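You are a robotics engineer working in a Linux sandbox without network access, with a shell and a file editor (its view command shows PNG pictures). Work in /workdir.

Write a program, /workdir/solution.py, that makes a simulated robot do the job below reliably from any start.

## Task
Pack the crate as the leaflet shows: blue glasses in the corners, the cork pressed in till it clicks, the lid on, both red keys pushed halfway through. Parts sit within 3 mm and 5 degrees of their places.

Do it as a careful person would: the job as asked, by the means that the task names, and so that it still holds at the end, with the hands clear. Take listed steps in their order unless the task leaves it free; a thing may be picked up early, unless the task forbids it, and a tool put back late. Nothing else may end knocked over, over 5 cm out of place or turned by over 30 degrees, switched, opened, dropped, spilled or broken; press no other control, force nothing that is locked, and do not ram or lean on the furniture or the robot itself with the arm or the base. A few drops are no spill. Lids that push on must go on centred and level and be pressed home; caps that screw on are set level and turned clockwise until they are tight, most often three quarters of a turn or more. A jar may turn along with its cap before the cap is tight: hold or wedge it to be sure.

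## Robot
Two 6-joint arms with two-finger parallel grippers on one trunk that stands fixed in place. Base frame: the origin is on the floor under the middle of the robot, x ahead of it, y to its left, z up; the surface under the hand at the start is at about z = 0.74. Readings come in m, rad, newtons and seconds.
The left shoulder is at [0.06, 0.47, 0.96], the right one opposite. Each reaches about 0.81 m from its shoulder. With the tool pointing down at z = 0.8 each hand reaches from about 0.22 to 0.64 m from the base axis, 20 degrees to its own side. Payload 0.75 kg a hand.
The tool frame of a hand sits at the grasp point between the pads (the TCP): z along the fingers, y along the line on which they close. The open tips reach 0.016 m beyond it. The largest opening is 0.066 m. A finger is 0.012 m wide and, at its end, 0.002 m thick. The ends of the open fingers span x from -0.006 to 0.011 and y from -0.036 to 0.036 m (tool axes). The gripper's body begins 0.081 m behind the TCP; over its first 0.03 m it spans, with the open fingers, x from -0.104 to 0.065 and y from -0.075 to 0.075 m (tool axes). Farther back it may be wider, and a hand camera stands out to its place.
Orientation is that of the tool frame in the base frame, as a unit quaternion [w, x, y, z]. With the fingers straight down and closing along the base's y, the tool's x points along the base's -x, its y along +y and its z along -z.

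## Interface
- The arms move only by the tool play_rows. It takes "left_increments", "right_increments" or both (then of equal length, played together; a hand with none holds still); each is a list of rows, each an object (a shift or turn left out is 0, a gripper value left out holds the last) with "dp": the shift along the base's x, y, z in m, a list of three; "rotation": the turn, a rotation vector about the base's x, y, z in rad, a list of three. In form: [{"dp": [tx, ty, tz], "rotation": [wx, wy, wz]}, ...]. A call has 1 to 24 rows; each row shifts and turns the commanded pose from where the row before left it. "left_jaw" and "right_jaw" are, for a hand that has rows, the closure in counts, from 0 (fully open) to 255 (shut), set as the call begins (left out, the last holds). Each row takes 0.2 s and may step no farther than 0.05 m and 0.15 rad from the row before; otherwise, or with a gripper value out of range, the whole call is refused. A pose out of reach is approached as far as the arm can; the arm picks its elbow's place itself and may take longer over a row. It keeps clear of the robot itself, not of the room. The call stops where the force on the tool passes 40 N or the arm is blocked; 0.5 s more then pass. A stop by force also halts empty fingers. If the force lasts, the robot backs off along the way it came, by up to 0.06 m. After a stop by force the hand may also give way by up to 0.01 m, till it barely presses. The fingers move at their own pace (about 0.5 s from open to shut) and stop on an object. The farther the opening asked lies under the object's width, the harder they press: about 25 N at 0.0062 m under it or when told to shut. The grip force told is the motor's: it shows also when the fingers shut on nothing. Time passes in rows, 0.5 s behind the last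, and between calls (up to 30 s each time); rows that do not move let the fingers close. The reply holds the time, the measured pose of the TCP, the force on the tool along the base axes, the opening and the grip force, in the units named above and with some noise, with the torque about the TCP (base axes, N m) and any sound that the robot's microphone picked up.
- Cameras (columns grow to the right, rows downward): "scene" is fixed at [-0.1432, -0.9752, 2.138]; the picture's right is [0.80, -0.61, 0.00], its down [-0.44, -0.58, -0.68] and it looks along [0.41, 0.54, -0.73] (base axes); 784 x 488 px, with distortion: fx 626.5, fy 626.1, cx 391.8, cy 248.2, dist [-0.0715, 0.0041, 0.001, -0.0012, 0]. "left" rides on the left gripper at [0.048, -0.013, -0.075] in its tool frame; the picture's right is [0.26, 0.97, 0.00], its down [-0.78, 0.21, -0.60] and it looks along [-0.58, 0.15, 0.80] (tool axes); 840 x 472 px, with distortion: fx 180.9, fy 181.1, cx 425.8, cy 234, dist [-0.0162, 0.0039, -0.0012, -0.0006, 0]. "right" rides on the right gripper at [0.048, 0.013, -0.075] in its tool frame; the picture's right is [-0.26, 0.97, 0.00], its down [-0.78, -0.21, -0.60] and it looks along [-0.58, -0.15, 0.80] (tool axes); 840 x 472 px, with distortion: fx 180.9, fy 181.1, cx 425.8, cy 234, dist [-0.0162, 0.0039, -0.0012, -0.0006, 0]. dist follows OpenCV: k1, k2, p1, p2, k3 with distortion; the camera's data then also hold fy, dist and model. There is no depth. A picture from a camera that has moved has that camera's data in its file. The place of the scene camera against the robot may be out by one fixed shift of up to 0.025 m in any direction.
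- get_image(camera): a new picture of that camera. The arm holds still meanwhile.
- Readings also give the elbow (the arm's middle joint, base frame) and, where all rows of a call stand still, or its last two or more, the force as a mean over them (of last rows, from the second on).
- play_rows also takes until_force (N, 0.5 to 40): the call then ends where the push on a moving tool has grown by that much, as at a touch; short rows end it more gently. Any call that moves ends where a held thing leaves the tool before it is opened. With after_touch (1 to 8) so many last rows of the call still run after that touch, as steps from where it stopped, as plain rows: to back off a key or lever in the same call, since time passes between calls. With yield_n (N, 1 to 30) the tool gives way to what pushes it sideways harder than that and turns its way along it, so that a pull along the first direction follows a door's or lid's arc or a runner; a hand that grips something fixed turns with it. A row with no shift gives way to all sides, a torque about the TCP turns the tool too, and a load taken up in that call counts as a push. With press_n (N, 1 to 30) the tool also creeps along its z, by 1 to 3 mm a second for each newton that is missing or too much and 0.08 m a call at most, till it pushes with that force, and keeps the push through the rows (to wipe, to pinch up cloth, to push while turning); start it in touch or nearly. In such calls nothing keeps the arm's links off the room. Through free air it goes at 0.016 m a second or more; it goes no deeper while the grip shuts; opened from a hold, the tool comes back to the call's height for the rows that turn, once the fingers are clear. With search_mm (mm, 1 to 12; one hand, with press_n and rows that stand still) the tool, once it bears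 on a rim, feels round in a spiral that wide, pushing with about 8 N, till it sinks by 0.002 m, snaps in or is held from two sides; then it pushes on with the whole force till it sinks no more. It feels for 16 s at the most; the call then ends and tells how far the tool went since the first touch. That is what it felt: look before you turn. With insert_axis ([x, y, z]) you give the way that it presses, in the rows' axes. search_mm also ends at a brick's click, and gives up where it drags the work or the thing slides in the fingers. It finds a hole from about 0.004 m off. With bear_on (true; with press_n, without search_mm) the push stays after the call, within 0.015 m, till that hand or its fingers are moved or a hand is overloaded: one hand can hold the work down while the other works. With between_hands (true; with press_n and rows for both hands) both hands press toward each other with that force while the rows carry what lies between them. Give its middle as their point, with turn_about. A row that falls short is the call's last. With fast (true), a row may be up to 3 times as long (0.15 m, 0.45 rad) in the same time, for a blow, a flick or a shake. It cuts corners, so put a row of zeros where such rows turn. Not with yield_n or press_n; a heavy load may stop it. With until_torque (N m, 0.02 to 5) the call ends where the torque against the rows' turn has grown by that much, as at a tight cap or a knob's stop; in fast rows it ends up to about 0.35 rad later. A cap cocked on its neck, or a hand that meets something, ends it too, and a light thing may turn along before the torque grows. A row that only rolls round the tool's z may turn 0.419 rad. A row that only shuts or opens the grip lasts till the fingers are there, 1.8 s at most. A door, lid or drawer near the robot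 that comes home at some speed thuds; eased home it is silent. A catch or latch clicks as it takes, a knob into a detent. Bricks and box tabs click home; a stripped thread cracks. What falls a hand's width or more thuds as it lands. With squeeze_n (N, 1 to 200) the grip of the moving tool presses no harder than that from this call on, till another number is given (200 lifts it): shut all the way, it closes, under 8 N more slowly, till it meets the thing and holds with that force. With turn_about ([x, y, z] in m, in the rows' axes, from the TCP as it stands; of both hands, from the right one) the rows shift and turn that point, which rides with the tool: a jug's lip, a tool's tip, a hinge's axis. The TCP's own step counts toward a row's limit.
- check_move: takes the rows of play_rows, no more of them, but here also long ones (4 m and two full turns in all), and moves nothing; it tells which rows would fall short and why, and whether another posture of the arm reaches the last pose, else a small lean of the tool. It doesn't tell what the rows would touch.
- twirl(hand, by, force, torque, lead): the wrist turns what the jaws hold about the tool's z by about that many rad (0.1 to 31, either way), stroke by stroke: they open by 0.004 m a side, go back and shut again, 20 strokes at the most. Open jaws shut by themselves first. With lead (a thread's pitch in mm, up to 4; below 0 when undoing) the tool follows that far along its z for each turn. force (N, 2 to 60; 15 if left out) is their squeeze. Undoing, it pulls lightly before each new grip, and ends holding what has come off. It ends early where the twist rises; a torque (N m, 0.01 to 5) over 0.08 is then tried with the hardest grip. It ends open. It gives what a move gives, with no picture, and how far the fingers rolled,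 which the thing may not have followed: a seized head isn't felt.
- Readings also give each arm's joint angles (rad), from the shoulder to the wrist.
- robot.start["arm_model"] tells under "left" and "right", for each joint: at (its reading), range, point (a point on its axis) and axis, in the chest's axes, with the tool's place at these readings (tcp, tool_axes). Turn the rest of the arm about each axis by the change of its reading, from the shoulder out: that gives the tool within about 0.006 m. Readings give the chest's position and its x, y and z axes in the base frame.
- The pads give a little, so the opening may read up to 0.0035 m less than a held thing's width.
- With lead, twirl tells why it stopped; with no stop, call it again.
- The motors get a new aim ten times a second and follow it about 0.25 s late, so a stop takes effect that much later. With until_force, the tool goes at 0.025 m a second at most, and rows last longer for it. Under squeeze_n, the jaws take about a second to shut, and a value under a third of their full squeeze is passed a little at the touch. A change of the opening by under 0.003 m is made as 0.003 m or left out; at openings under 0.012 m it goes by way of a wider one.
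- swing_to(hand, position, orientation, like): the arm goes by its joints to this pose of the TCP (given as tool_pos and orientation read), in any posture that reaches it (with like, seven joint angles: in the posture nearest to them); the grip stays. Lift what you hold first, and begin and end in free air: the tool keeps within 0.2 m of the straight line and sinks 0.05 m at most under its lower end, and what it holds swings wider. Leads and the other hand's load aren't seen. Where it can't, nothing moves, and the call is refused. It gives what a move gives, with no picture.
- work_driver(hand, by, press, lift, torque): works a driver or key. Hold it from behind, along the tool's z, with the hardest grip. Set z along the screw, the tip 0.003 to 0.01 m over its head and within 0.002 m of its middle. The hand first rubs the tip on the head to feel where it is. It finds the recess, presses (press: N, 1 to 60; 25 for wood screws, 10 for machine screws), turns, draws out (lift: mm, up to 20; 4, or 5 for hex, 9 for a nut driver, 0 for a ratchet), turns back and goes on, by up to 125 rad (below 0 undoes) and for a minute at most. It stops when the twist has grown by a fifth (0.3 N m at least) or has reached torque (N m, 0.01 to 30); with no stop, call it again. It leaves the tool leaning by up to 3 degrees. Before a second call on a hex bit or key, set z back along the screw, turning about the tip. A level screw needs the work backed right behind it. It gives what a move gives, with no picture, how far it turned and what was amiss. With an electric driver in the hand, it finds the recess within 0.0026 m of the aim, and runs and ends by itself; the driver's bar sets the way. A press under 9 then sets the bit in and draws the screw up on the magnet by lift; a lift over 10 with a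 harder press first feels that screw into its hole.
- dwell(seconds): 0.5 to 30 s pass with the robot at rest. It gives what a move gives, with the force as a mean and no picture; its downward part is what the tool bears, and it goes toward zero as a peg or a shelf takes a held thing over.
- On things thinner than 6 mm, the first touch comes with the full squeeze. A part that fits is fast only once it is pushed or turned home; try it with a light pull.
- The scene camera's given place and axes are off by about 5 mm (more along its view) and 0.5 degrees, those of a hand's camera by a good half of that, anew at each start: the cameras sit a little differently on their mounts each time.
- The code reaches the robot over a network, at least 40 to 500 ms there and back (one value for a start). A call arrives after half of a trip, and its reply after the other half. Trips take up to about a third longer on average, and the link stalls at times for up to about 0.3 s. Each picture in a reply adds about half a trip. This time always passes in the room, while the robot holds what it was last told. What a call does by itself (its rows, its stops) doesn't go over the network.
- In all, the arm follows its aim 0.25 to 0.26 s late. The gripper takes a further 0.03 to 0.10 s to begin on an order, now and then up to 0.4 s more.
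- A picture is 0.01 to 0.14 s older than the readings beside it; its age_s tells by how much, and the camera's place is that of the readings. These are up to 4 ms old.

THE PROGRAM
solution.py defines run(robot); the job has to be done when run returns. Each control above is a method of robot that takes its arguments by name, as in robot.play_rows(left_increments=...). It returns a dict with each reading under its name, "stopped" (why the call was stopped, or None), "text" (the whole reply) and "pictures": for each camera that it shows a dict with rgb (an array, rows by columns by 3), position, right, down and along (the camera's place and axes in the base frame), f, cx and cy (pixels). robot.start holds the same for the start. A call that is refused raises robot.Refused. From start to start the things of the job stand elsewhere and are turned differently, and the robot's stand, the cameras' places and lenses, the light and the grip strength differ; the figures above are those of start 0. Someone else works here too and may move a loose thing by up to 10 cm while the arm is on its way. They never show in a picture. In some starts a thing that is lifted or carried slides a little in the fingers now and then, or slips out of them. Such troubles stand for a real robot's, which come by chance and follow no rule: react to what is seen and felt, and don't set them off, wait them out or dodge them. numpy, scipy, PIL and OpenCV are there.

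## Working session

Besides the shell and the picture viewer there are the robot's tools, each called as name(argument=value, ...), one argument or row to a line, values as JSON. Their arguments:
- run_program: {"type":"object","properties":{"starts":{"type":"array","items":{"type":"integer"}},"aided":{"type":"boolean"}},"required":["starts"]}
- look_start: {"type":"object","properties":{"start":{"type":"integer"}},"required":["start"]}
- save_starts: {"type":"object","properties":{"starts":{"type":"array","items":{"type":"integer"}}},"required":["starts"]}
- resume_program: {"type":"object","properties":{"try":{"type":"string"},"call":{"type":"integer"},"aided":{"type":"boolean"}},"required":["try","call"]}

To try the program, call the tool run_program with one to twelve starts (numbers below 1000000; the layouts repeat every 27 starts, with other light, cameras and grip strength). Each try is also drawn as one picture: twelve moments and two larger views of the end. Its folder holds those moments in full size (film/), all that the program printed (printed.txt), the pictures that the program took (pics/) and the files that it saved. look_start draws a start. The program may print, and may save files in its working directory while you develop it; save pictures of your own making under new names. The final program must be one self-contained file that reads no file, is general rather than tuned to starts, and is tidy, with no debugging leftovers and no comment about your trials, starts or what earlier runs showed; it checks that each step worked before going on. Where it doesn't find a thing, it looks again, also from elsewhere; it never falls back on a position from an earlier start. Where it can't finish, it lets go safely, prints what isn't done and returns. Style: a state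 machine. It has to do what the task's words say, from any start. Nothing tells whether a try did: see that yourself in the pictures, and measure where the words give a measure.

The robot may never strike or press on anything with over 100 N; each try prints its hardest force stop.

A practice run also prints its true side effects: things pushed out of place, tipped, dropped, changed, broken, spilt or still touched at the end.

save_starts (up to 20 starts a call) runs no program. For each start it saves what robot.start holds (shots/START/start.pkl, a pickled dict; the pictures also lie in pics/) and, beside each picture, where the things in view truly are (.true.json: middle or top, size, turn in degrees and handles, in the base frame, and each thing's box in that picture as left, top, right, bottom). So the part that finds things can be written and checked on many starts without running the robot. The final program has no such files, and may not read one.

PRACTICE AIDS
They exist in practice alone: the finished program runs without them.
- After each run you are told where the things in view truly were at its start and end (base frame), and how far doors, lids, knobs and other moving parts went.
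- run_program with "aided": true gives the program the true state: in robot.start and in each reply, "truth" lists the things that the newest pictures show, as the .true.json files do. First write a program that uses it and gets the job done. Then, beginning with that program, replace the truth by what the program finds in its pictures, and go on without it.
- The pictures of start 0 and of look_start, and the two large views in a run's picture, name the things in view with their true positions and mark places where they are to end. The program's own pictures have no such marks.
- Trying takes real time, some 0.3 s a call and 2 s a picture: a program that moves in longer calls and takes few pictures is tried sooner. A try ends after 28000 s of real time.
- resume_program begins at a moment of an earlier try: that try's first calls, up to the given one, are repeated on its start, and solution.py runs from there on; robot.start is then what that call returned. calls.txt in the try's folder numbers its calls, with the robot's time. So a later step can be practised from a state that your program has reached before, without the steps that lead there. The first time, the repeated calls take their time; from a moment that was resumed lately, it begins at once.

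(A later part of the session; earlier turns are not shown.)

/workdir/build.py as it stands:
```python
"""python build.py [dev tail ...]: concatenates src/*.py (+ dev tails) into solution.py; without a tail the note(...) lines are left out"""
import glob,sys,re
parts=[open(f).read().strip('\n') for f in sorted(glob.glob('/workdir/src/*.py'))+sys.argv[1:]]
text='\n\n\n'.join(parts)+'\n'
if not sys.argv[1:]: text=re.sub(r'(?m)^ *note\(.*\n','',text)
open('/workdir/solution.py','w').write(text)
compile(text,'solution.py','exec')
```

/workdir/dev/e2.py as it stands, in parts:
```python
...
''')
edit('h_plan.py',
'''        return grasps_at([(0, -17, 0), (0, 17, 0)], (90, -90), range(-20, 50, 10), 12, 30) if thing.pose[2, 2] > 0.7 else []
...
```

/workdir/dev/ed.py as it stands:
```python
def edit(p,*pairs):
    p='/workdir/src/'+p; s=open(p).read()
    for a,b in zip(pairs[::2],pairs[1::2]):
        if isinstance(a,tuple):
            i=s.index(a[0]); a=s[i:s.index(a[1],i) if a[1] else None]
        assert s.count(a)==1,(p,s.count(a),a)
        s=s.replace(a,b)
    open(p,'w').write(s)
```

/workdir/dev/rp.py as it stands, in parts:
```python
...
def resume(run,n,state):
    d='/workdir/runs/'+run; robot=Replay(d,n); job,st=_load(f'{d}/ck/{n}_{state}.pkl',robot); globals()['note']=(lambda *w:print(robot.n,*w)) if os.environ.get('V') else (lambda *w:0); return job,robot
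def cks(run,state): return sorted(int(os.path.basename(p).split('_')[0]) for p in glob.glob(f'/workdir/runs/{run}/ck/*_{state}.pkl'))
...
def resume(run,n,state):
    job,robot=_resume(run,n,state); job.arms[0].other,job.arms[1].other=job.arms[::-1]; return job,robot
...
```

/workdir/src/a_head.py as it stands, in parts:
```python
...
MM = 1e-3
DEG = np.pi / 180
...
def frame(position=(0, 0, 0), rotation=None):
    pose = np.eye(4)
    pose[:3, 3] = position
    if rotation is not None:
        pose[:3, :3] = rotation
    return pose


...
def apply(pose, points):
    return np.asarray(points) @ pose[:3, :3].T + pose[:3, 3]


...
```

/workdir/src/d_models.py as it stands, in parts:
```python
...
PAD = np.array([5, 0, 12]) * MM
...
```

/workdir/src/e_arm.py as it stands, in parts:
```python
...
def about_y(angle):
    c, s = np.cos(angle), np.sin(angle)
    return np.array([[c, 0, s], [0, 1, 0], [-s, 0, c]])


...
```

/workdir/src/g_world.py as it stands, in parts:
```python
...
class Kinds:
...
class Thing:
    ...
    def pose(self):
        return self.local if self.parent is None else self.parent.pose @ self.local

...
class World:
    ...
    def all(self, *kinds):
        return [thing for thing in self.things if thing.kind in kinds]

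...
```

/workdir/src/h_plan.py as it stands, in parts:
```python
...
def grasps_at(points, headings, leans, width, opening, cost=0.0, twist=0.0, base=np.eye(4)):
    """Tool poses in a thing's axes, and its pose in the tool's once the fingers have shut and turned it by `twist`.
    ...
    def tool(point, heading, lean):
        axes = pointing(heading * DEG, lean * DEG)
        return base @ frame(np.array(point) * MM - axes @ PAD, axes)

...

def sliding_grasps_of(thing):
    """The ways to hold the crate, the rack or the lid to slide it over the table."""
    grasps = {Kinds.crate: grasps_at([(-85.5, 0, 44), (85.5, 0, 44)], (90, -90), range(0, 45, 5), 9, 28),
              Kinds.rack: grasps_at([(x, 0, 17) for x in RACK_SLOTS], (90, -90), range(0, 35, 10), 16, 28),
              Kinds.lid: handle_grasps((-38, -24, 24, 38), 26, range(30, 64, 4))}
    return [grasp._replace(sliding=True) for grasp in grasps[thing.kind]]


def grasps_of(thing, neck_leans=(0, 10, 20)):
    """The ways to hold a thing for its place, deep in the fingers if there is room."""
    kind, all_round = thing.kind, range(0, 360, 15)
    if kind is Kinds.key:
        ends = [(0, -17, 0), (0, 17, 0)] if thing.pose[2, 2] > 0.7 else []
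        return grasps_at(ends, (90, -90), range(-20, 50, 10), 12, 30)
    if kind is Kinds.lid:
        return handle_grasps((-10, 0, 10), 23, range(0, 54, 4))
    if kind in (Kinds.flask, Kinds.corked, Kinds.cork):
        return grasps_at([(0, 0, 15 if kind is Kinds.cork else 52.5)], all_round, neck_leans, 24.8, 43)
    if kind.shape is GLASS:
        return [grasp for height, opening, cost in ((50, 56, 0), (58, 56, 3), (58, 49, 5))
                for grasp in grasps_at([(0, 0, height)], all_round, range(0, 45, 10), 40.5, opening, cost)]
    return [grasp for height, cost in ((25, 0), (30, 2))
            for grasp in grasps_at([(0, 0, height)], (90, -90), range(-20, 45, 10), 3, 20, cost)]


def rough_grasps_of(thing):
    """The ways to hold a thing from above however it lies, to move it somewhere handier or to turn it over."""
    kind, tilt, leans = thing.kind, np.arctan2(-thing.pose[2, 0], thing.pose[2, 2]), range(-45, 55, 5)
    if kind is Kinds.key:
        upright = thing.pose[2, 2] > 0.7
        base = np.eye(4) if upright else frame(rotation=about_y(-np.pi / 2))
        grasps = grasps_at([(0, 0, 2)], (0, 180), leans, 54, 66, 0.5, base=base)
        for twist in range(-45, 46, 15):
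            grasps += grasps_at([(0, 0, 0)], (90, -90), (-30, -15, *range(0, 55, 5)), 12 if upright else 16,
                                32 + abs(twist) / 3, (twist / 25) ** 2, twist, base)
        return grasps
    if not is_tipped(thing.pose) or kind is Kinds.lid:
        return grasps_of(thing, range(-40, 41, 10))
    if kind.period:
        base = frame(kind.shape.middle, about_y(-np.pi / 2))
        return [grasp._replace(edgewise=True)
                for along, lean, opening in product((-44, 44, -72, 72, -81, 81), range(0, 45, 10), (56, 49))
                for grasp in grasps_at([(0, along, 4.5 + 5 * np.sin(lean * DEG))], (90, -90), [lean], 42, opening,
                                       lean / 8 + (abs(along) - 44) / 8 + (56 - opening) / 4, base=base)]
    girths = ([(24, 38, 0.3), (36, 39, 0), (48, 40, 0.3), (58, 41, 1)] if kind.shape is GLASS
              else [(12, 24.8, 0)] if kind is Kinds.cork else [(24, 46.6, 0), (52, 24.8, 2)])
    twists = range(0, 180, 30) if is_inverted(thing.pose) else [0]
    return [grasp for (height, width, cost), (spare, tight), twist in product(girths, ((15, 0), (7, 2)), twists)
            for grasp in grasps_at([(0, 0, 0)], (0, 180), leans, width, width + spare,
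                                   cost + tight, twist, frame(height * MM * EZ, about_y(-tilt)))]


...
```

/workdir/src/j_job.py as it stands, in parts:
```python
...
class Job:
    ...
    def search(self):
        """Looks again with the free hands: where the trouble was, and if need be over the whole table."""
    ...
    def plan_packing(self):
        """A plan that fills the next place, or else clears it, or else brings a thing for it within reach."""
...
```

View /workdir/runs/030_start312/film.png

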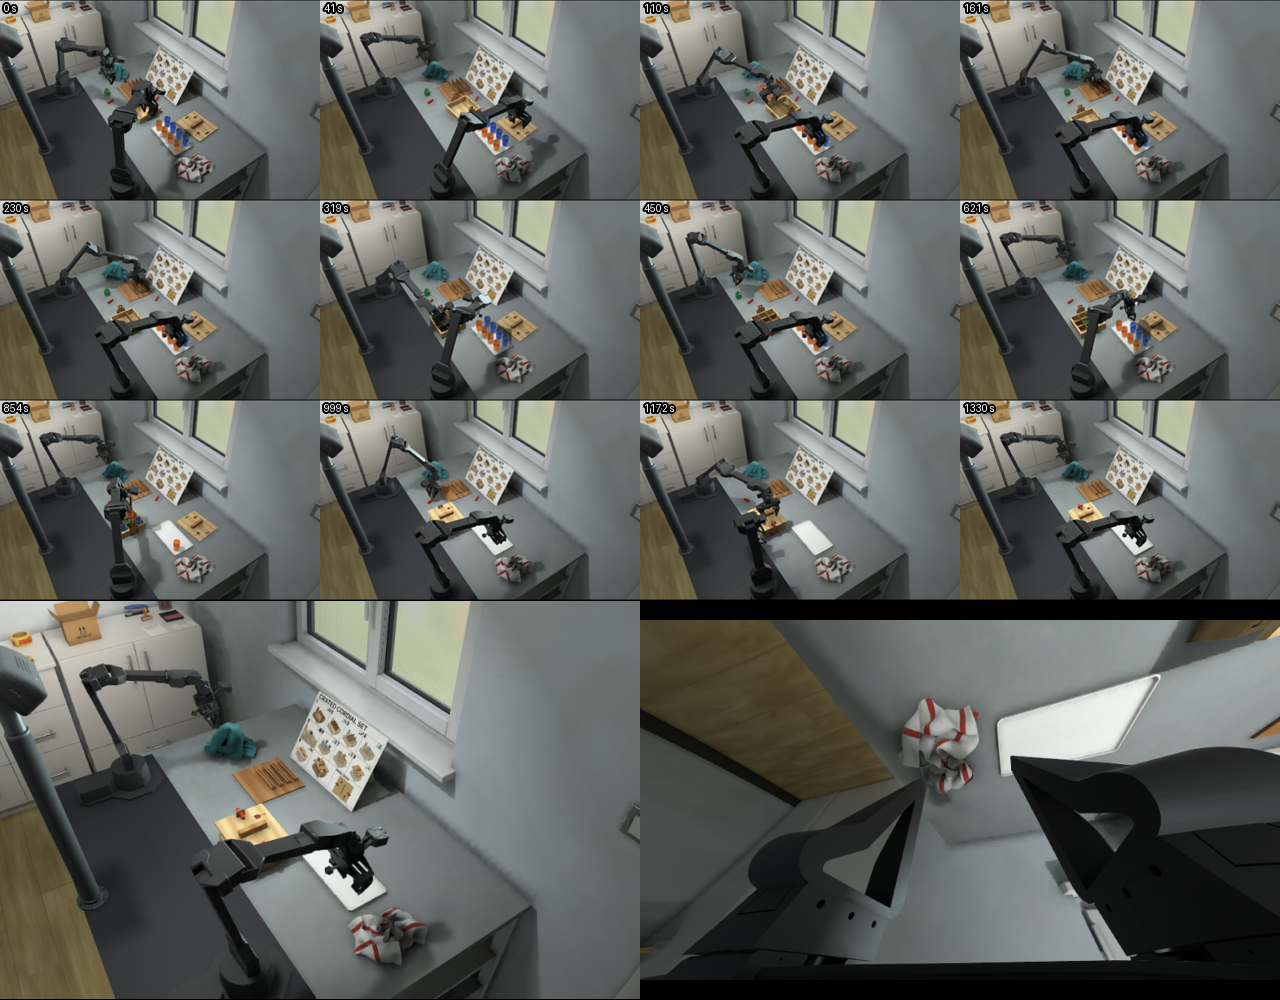

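View /workdir/v/a.png

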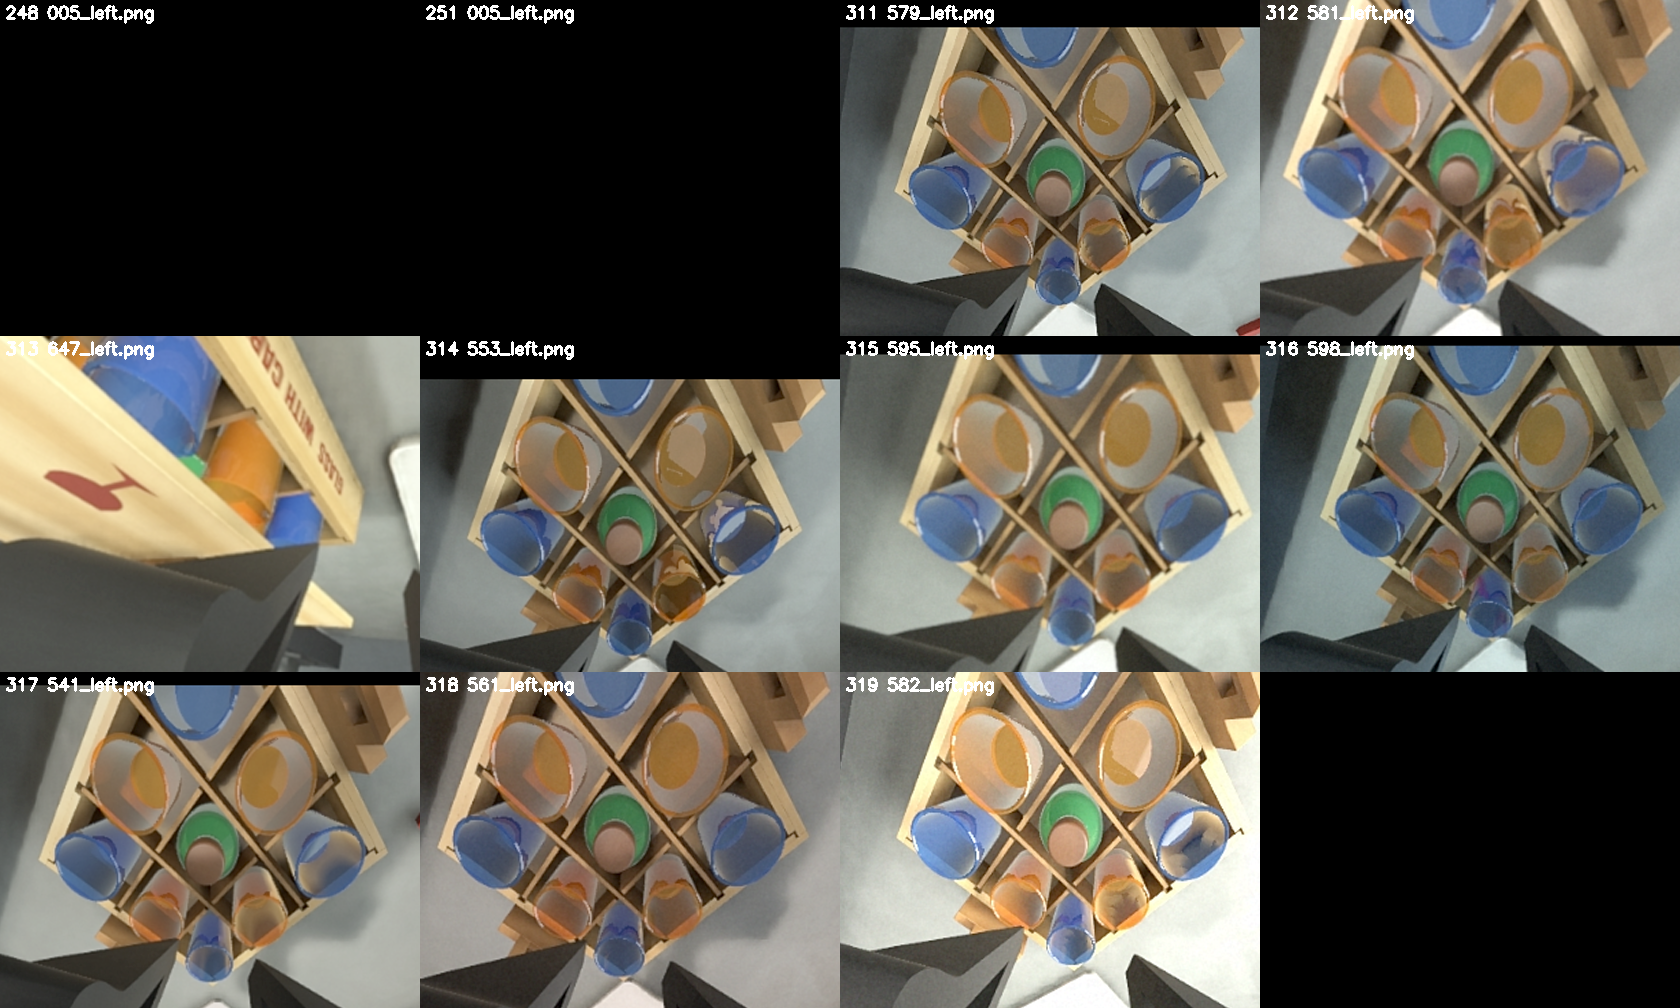

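```bash
cd /workdir; cat > dev/slips.py <<'E'
import glob,re
seen=set()
for p in sorted(glob.glob('/workdir/runs/*/log.txt')):
    L=open(p).read().split('\n'); last=None; shut=None
    if any('INJECT' in l for l in L): inj=True
    for i,l in enumerate(L):
        if ' take ' in l: last=l
        if ' shut ' in l: shut=l
        if 'left the tool' in l or 'has slipped' in l:
            nxt=[x for x in L[i+1:i+40] if 'found' in x or ' take ' in x][:1]
            m=re.search(r'row (\d+)',l)
            print(p.split('/')[3],'|',(last or '')[19:60].split('[')[0],'| calls after shut',int(l.split()[0])-int(shut.split()[0]) if shut else None,'row',m and m.group(1),'|',(nxt[0][14:100] if nxt else ''))
E
python dev/slips.py; sed -n 1,60p src/d_models.py
```

```text
017_start43 | orange glass right 2.0  | calls after shut 2 row 4 | found orange glass 0.61 0.93 [478.8 -71.3 778.1] 1
017_start43 | orange glass right 4.9  | calls after shut 1 row 7 | found orange glass 0.54 0.92 [337.6 -210.0 774.4] 1
017_start43 | blue glass right 0.6  | calls after shut 1 row 11 | found blue glass 0.6 0.64 [248.9 -62.1 782.3] 1
017_start46 | divider with its slots down left 6.2  | calls after shut 4 row 17 | found blue glass 0.59 0.72 [547.0 -330.5 775.5] 2
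017_start51 | blue glass right 0.4  | calls after shut 2 row 7 | take blue glass right 0.4 [592.5 -254.2 779.5] lean 21 stretch 0.54 to [367.9 54.6 748
017_start51 | blue glass right 0.4  | calls after shut 2 row 7 | found key 0.73 0.99 [330.1 -199.2 746.3] 2
018_start61 | key left 2.3  | calls after shut 4 row 11 | found key 0.67 0.9 [269.7 197.5 747.2] 1
019_start54 | orange glass left 10.5  | calls after shut 3 row 5 | found orange glass 0.58 0.65 [314.7 -51.0 783.8] 0
019_start54 | lid right 4.6  | calls after shut 2 row 5 | found lid 0.65 0.98 [722.7 -227.8 760.3] 1
019_start66 | orange glass right 9.9  | calls after shut 2 row 5 | found orange glass 0.64 0.53 [312.2 49.3 784.1] 1
019_start67 | key left 2.2  | calls after shut 2 row 7 | found key 0.72 0.98 [377.6 116.6 747.6] 1
019_start67 | orange glass left 14.0  | calls after shut 1 row 11 | found orange glass 0.6 0.52 [316.5 -57.3 781.3] 1
019_start71 | cork left 5.1  | calls after shut 4 row 14 | found cork 0.69 0.8 [447.9 123.1 749.6] 178
021_start133 | lid right 3.0  | calls after shut 1 row 7 | found lid 0.75 0.99 [700.0 -203.6 755.8] 1
024_start190 | flask left 2.1  | calls after shut 2 row 6 | found key 0.81 1.0 [317.5 201.0 748.9] 1 False
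030_start312 | key left 3.9  | calls after shut 2 row 7 | take key left 9.5 [626.0 123.5 745.5] lean 30 stretch 0.576 to [330.0 260.0 748.0]
030_start316 | lid right 3.0  | calls after shut 2 row 4 | found lid 0.7 0.99 [703.9 -227.9 753.8] 0 False
# ---------------------------------------------------------------- the things, in millimetres

FLOOR, WALL_TOP, POST_SHOULDER, LID_TOP, POST_TOP = 7.5, 51.0, 81.0, 89.0, 115.7
PITCH, TENON, CORK_SEAT = 55.0, 94.5, 49.2
BOARD, RAIL_TOP, RACK_SLOTS, TRAY_FLOOR = 8.0, 22.7, -11.6 + 34 * np.arange(4), 4.0


def crate_shape():
    """Origin under its middle; the posts stand on its y axis."""
    wall, chamfer, hole = WALL_TOP, POST_TOP - 4.2, 106.3
    solids = [box((-90, 90), (-90, 90), (0, FLOOR))]
    edges = stack(rectangle(90, 90, 0), rectangle(90, 90, wall))
    edges += stack(rectangle(81, 81, FLOOR), rectangle(81, 81, wall))
    for a, b in product((-1, 1), repeat=2):
        for at in (b * PITCH / 2 - 1.9, b * PITCH / 2 + 1.9):
            edges += [((81 * a, at, 10), (81 * a, at, 46)), ((at, 81 * a, 10), (at, 81 * a, 46))]
        near, far = (30 * a, 90 * b), (30 * a, 99 * b)
        edges += loop([(*far, 0), (*far, POST_SHOULDER), (*near, POST_SHOULDER), (*near, wall)])[:3]
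        for y in (90 * b, 99 * b):
            edges += [((15 * a, y, POST_SHOULDER), (30 * a, y, POST_SHOULDER)),
                      ((15 * a, y, POST_SHOULDER), (15 * a, y, chamfer))]
    for b in (-1, 1):
        post, top = (90 * b, 99 * b), rectangle(13, 2.5, POST_TOP, (0, TENON * b))
        solids += [box((-90, 90), (81 * b, 90 * b), (0, wall)), box((81 * b, 90 * b), (-90, 90), (0, wall)),
                   box((-30, 30), post, (0, POST_SHOULDER)), box((-15, 15), post, (0, LID_TOP)),
                   box((-15, -6.4), post, (0, chamfer)), box((6.4, 15), post, (0, chamfer)),
                   [*box((-15, 15), post, (hole, chamfer)), *top]]
        edges += loop(top) + [((-30, 99 * b, 0), (30, 99 * b, 0))]
        for y in post:
            edges += loop([(-6.4, y, LID_TOP), (6.4, y, LID_TOP), (6.4, y, hole), (-6.4, y, hole)])
            edges += [((-15, y, chamfer), (15, y, chamfer))]
    return Shape(solids, edges)


def divider_shape(slots_up):
    """Origin under its middle; it runs along its y axis."""
    half = [(23.8, 42), (25.7, 35), (25.7, 20.5), (29.3, 20.5), (29.3, 35), (31.2, 42),
            (81.5, 42), (84, 35), (84, 7), (81.5, 0)]
    profile = [(y, z if slots_up else 42 - z) for y, z in half + [(-y, z) for y, z in half[::-1]]]
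    faces = [[(x, y, z) for y, z in profile] for x in (-1.5, 1.5)]
    return Shape([faces[0] + faces[1]], loop(faces[0]) + loop(faces[1]))


def rack_shape():
    """Origin under the middle of its board; the rails run along its y axis."""
    solids = [box((-103.5, 103.5), (-109, 109), (0, BOARD))]
    edges = stack(rectangle(103.5, 109, 0), rectangle(103.5, 109, BOARD))
    for x, b in product(RACK_SLOTS, (-1, 1)):
        solids.append(box((x + 2.4 * b, x + 8 * b), (-70, 70), (BOARD, RAIL_TOP)))
        edges += loop(rectangle(2.8, 70, RAIL_TOP, (x + 5.2 * b, 0)))
        edges += [((x + 8 * b, -70, BOARD), (x + 8 * b, 70, BOARD))]
    return Shape(solids, edges)


def lid_shape():
    """Origin under its middle; the slots lie on its y axis."""
    edges = stack(rectangle(90.2, 112.2, 0), rectangle(90.2, 112.2, 7.8))
    edges += stack(rectangle(49.8, 8.8, 8), rectangle(49.6, 8.6, 33.6))
    for b in (-1, 1):
        edges += loop(rectangle(15.8, 5.2, 7.8, (0, TENON * b)))
```

```bash
cd /workdir; grep -n "def is_tipped" -A6 src/*.py; grep -n "def tilt_of" -A3 src/*.py; grep -n "def settled" -A12 src/*.py; grep -n "def squared" -A10 src/*.py; grep -n "def dropped" -A32 src/g_world.py; grep -n "def track" -A32 src/i_scout.py; grep -n "tight" src/d_models.py src/g_world.py src/i_scout.py
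```

```text
src/g_world.py:14:def is_tipped(pose):
src/g_world.py-15-    return bool(tilt_of(pose) > 25 * DEG)
src/g_world.py-16-
src/g_world.py-17-
src/g_world.py-18-def is_inverted(pose):
src/g_world.py-19-    return bool(tilt_of(pose) > 155 * DEG)
src/g_world.py-20-
src/a_head.py:82:def tilt_of(pose):
src/a_head.py-83-    return np.arccos(np.clip(pose[2, 2], -1, 1))
src/a_head.py-84-
src/a_head.py-85-
src/i_scout.py:12:def settled(pose):
src/i_scout.py-13-    """The pose turned so that the axis which is most nearly plumb is plumb."""
src/i_scout.py-14-    axis = pose[:3, abs(pose[2, :3]).argmax()]
src/i_scout.py-15-    return stepped(pose, np.r_[0, 0, 0, np.arccos(min(abs(axis[2]), 1)) * unit(np.cross(axis * axis[2], EZ))])
src/i_scout.py-16-
src/i_scout.py-17-
src/i_scout.py-18-class Scout:
src/i_scout.py-19-    """Calibrates the arms, finds the things and keeps their poses up to date."""
src/i_scout.py-20-
src/i_scout.py-21-    def __init__(self, pilot):
src/i_scout.py-22-        self.pilot, self.arms, self.world = pilot, pilot.arms, pilot.world
src/i_scout.py-23-        self.calibration = None
src/i_scout.py-24-        self.effort = 0  # the more searches have failed, the more spots are tried, and the less proof will do
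src/g_world.py:28:def squared(kind, pose):
src/g_world.py-29-    """Of the poses that look the same, one that is upright or tipped about its y axis."""
src/g_world.py-30-    if kind.shape is KEY and pose[2, 2] < 0:
src/g_world.py-31-        pose = pose @ frame(rotation=about_y(np.pi))
src/g_world.py-32-    downward = frame(rotation=about_y(np.pi if is_inverted(pose) else np.pi / 2))
src/g_world.py-33-    return nearest_alike(kind, pose, downward) if is_tipped(pose) else pose
src/g_world.py-34-
src/g_world.py-35-
src/g_world.py-36-class Kind:
src/g_world.py-37-    """A sort of thing.
src/g_world.py-38-
308:    def dropped(self, kind, views):
309-        """Matches of a divider under where it was lost; it keeps about its heading as it falls."""
310-        pose, matches, spread = self.lost[kind], [], np.array([12 * MM, 12 * MM, 5 * MM, 8 * DEG, 8 * DEG, 8 * DEG])
311-        below = flat(*apply(pose, kind.shape.middle)[:2], 0, np.arctan2(-pose[0, 1], pose[1, 1]))
312-        for across, degrees in product(np.arange(-48, 49, 16) * MM, (0, 35, -35, 65, -65, 90, -90, 115, -115)):
313-            spot = below @ frame((across, 0, 0))
314-            level, base = self.ground(spot[:3, 3]), self.under(spot[:3, 3])
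315-            levels = [level - 0.02 * (base in self.all(Kinds.crate) and abs(degrees) < 45)]
316-            levels += [TABLE + RAIL_TOP * MM] * (base in self.all(Kinds.rack) and degrees % 90 == 0)
317-            guesses = [shifted(spot, level * EZ) @ resting(kind.shape, degrees) for level in levels]
318-            matches += [self.match(kind, guess, views, spread, self.things) for guess in guesses]
319-        matches = sorted(matches, key=lambda match: match.support + self.evidence(kind, match))[-6:]
320-        for factor in (0.8, 0.4):
321-            matches = [max(match, self.match(kind, match.pose, views, factor * spread, self.things), key=merit)
322-                       for match in matches]
323-        return matches
324-
325-    def evidence(self, kind, match):
326-        """The share of a match's edges that show and are its own; 0 if it floats or cuts into a known thing."""
327-        gaps = [gap(kind.shape, match.pose, other.shape, other.pose, 0.02) for other in self.things]
328-        space = min(foot(kind.shape, match.pose) - TABLE, *gaps)
329-        if not (match.views and -6 * MM < space < 10 * MM):
330-            return 0.0
331-        return np.mean([novelty(view, kind.shape, inverse(view.pose) @ match.pose, in_view(view, self.things))
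332-                        for view in match.views[:2]])
333-
334-    def candidates(self, kind, chart, views, count, others, rough=False):
335-        """Matches of an upright kind apart from other things, best first. Rough views are uncalibrated: used singly."""
336-        big, most, matches = kind.shape.radius > 0.05, 1 if rough else 4, []
337-        taken = [thing for thing in others
338-                 if (big or thing.kind not in (Kinds.rack, Kinds.tray)) and not isinstance(thing.parent, Arm)]
339-        spread = kind.spread + rough * np.array([6 * MM, 6 * MM, 5 * MM, 2.5 * DEG, 2.5 * DEG, 0])
340-        for seed in chart.seeds(kind, kind.rests[0], taken, count) if kind.tint else ():
187:    def track(self, thing, views, doubt=1.0, each=0.0):
188-        """Brings a thing's pose up to date; tells whether it is still there. `each` is the least support per view."""
189-        thing = thing.parent if thing.tight else thing
190-        group, kind = self.world.whole(thing)
191-        tipped = is_tipped(thing.pose)
192-        turns = [4 * DEG] * 3 if tipped else [kind.wobble / 2] * 2 + [2 * DEG if kind.period else 0.1 * DEG]
193-        spread = doubt * np.array([3.5 * MM, 3.5 * MM, (2.5 if tipped else 1.5) * MM, *turns])
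194-        unsure = tipped or kind.rests[1:] and thing.parent is not self.world.one(Kinds.crate)
195-        others = self.world.apart_from(*group)
196-        if kind.shape is CORK:
197-            matches = self.world.tumbled(thing, views, spread, others)
198-        else:
199-            matches = [self.world.match(kind, pose, views, spread, others)
200-                       for pose in (kind.guesses(thing.pose) if unsure else [thing.pose])]
201-        match = max(matches, key=lambda match: merit(match) + 0.03 * (match.pose[:3, 2] @ thing.pose[:3, 2] > 0.9))
202-        note("  track", kind.name, *[round(m.support, 2) for m in matches], "tint", round(match.tint, 2), match.count, difference(match.pose, thing.pose) / U)
203-        tint = 0.72 if kind.shape is CORK else 0.2 if match.support > 0.55 else 0.45
204-        support = 0.56 if kind.shape.radius > 0.05 else 0.42
205-        if match.support < support or match.tint < tint or min(match.supports) < each:
206-            return False
207-        pose = squared(kind, match.pose)
208-        lies_flat = thing.kind is Kinds.key and size(difference(settled(pose), pose)[3:]) < 5 * DEG
209-        thing.put(settled(pose) if lies_flat else pose, thing.parent)
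210-        return True
211-
212-    def compare(self, thing, views, pivot, spread):
213-        """Fits a thing and the crate at once.
214-
215-        Gives the crate's pose as the first view has it, or None if the thing does not show.
216-        """
217-        crate = self.world.one(Kinds.crate)
218-        group, whole = self.world.whole(crate, thing)
219-        loose = [other for other in self.world.apart_from(thing, *group) if other.parent is crate]
src/g_world.py:45:                 proof=(0.44, 0.52), tight=False, doubles=((180, 0, 0),)):
src/g_world.py:47:        self.wobble, self.proof, self.tight = wobble, proof, tight
src/g_world.py:67:    slots_up = Kind("divider with its slots up", SLOTS_UP, None, np.pi, [45, 90], 2 * DEG, (0.63, 0), tight=True)
src/g_world.py:68:    slots_down = Kind("divider with its slots down", SLOTS_DOWN, None, np.pi, [45, 90], 2 * DEG, (0.63, 0), tight=True)
src/g_world.py:74:    lid = Kind("lid", LID, WOOD, np.pi, proof=(0.58, 0.4), tight=True, doubles=[(0, 0, 90)])
src/g_world.py:99:    def tight(self):
src/g_world.py:101:        return self.kind.tight and isinstance(self.parent, Thing) and not self.astray and tilt_of(self.local) < 6 * DEG
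src/g_world.py:267:        """A thing and those that sit tightly in it, and a kind for what they make together."""
src/g_world.py:268:        group = [thing] + [other for other in self.apart_from(without) if other.parent is thing and other.tight]
src/i_scout.py:151:                 if not (thing.place or thing.tight or thing.parent in self.arms)]
src/i_scout.py:189:        thing = thing.parent if thing.tight else thing
```

```bash
cd /workdir; ls runs/030_start251/pics | tail -8; python dev/thumbs.py 030_start251 -56 -54 1 2>&1 | tail -2; cat dev/thumbs.py
```

```text
397_right.json
397_right.png
399_right.json
399_right.png
401_right.json
401_right.png
403_right.json
403_right.png
"""python thumbs.py 026_start310 first last [cols]: thumbnails of the program's pictures (indices, may be negative)"""
from audit import *
d='/workdir/runs/'+sys.argv[1]; P=pics(d); a,b=int(sys.argv[2]),int(sys.argv[3]); cols=int(sys.argv[4]) if sys.argv[4:] else 6
calls=[l.split() for l in open(d+'/calls.txt') if 'get_image' in l]
T=[]; w=1800//cols
for k in list(range(len(P)))[a:b or None]:
    im=cv2.imread(P[k])[0:400,130:730]; t=cv2.resize((255*(im/255.)**.75).astype(np.uint8),(w,w*2//3),interpolation=cv2.INTER_AREA)
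    cv2.putText(t,f'{k} c{calls[k][0]} {float(calls[k][1]):.0f}s '+('L' if 'left' in P[k] else 'R'),(3,14),0,.5,(0,255,255),1); T.append(t)
while len(T)%cols: T.append(T[0]*0)
cv2.imwrite('/workdir/v/a.png',np.vstack([np.hstack(T[i:i+cols]) for i in range(0,len(T),cols)]))
```

```bash
cd /workdir/dev; grep -n "^PAD" ../src/*.py; cat > e_41.py <<'E'
from ed import edit
edit('h_plan.py',
'''def sliding_grasps_of(thing):''',
'''def divider_grasps(thing):
    """Grasps of a divider by its faces; the fingers may stand a leaning one up as they shut."""
    tilt = roll_of(thing.pose)
    leaning = 10 * DEG < abs(tilt) < 60 * DEG and not isinstance(thing.parent, Arm)
    return [grasp._replace(pose=frame(rotation=about_y(-twist)) @ frame((0.021 * np.sin(twist), 0, 0)) @ grasp.pose)
            for twist, (height, cost) in product(np.linspace(0, tilt, 1 + 3 * leaning), ((25, 0), (30, 2)))
            for grasp in grasps_at([(0, 0, height)], (90, -90), range(-20, 45, 10), 3, 20 + 33 * abs(np.sin(twist)),
                                   cost + 8 * abs(twist))]


def sliding_grasps_of(thing):''',
'''    return [grasp for height, cost in ((25, 0), (30, 2))
            for grasp in grasps_at([(0, 0, height)], (90, -90), range(-20, 45, 10), 3, 20, cost)]
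''',
'''    return divider_grasps(thing)
''',
'''    kind, tilt, leans = thing.kind, np.arctan2(-thing.pose[2, 0], thing.pose[2, 2]), range(-45, 55, 5)
''',
'''    kind, tilt, leans = thing.kind, roll_of(thing.pose), range(-45, 55, 5)
''')
edit('a_head.py',
'''def tilt_of(pose):
    return np.arccos(np.clip(pose[2, 2], -1, 1))
''',
'''def tilt_of(pose):
    return np.arccos(np.clip(pose[2, 2], -1, 1))


def roll_of(pose):
    """How far a pose is turned from upright about its own y axis."""
    return np.arctan2(-pose[2, 0], pose[2, 2])
''')
E
python e_41.py; cd ..; python build.py dev/x3.py; cd dev; cat > k9.py <<'E'
from l3 import *
import sys
for run,n in (('030_start251',205),('030_start251',222),('030_start251',262),('029_start252',60),('029_start252',130)):
  n=[k for k in cks(run,'choose') if k>=n]
  if not n: continue
  n=n[0]
  job,robot=resume(run,n,'choose'); w=job.world
  print(run,n,[(t.kind.name[-4:],(t.middle/MM).round(),round(roll_of(t.pose)/DEG)) for t in w.all(Kinds.slots_up,Kinds.slots_down)])
  try:
    p=job.plan_packing(); tool=p.thing.pose@p.grasp.pose
    print('  ',p.thing.kind.name,round(p.cost,1),p.arm.hand,p.place is not None,'opening',p.grasp.opening/MM,'z',tool[:3,2]*100,'pad',apply(tool,PAD)/MM)
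  except Trouble as e: print('  ',e)
E
python k9.py
```

```text
../src/d_models.py:108:PAD = np.array([5, 0, 12]) * MM
030_start251 205 [('s up', array([346.,  -0., 768.]), 0), ('s up', array([291.,  -1., 768.]), 0), ('down', array([319., -28., 768.]), 0), ('down', array([616., 291., 766.]), 40)]
   divider with its slots down 12.9 left True opening 34.73613467948688 z [ 18.4 -50.8 -84.2] pad [613.9 290.9 776.8]
030_start251 222 [('s up', array([346.,  -0., 768.]), 0), ('s up', array([291.,  -1., 768.]), 0), ('down', array([319., -28., 768.]), 0), ('down', array([596., 299., 766.]), 40)]
   divider with its slots down 13.0 left True opening 34.675741214947934 z [ 18.3 -50.7 -84.2] pad [593.8 299.  776.7]
030_start251 262 [('s up', array([347.,  -1., 769.]), 0), ('s up', array([292.,  -1., 768.]), 0), ('down', array([319., -28., 769.]), 0), ('down', array([599., 299., 763.]), 47)]
   divider with its slots down 14.7 left True opening 44.02999210227624 z [ -1.4 -49.2 -87.1] pad [599.5 298.9 778.5]
```

```bash
cd /workdir; cat > dev/mode.py <<'E'
def setup(job):
    g=globals(); g['job']=job; T=[0,1,2,3]; D='slots down'
    g['SPEC']={251:(T,[(D,2,2,0.5,-6,-22,30)]),248:(T,[(D,2,2,0.5,-9,25,20)]),220:(T,[(D,2,2,0.5,-26,-25,20)]),
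      243:(T,[(D,2,2,0.5,-22,-35,16)]),244:(T,[(D,2,2,0.5,-14,35,16)]),245:(T,[(D,1,2,0.5,-14,35,16)]),
      247:(T,[(D,1,2,0.5,-22,-35,16)]),252:(T,[(D,2,2,0.7)]),254:(T,[(D,1,2,0.7)]),221:(T,[(D,2,3,0.15)]),222:(T,[('slots up',2,2,0.5,-14,35,16)])}
    exec(open('/workdir/dev/inject.py').read(),g)
E
```

```text
(no output)
```

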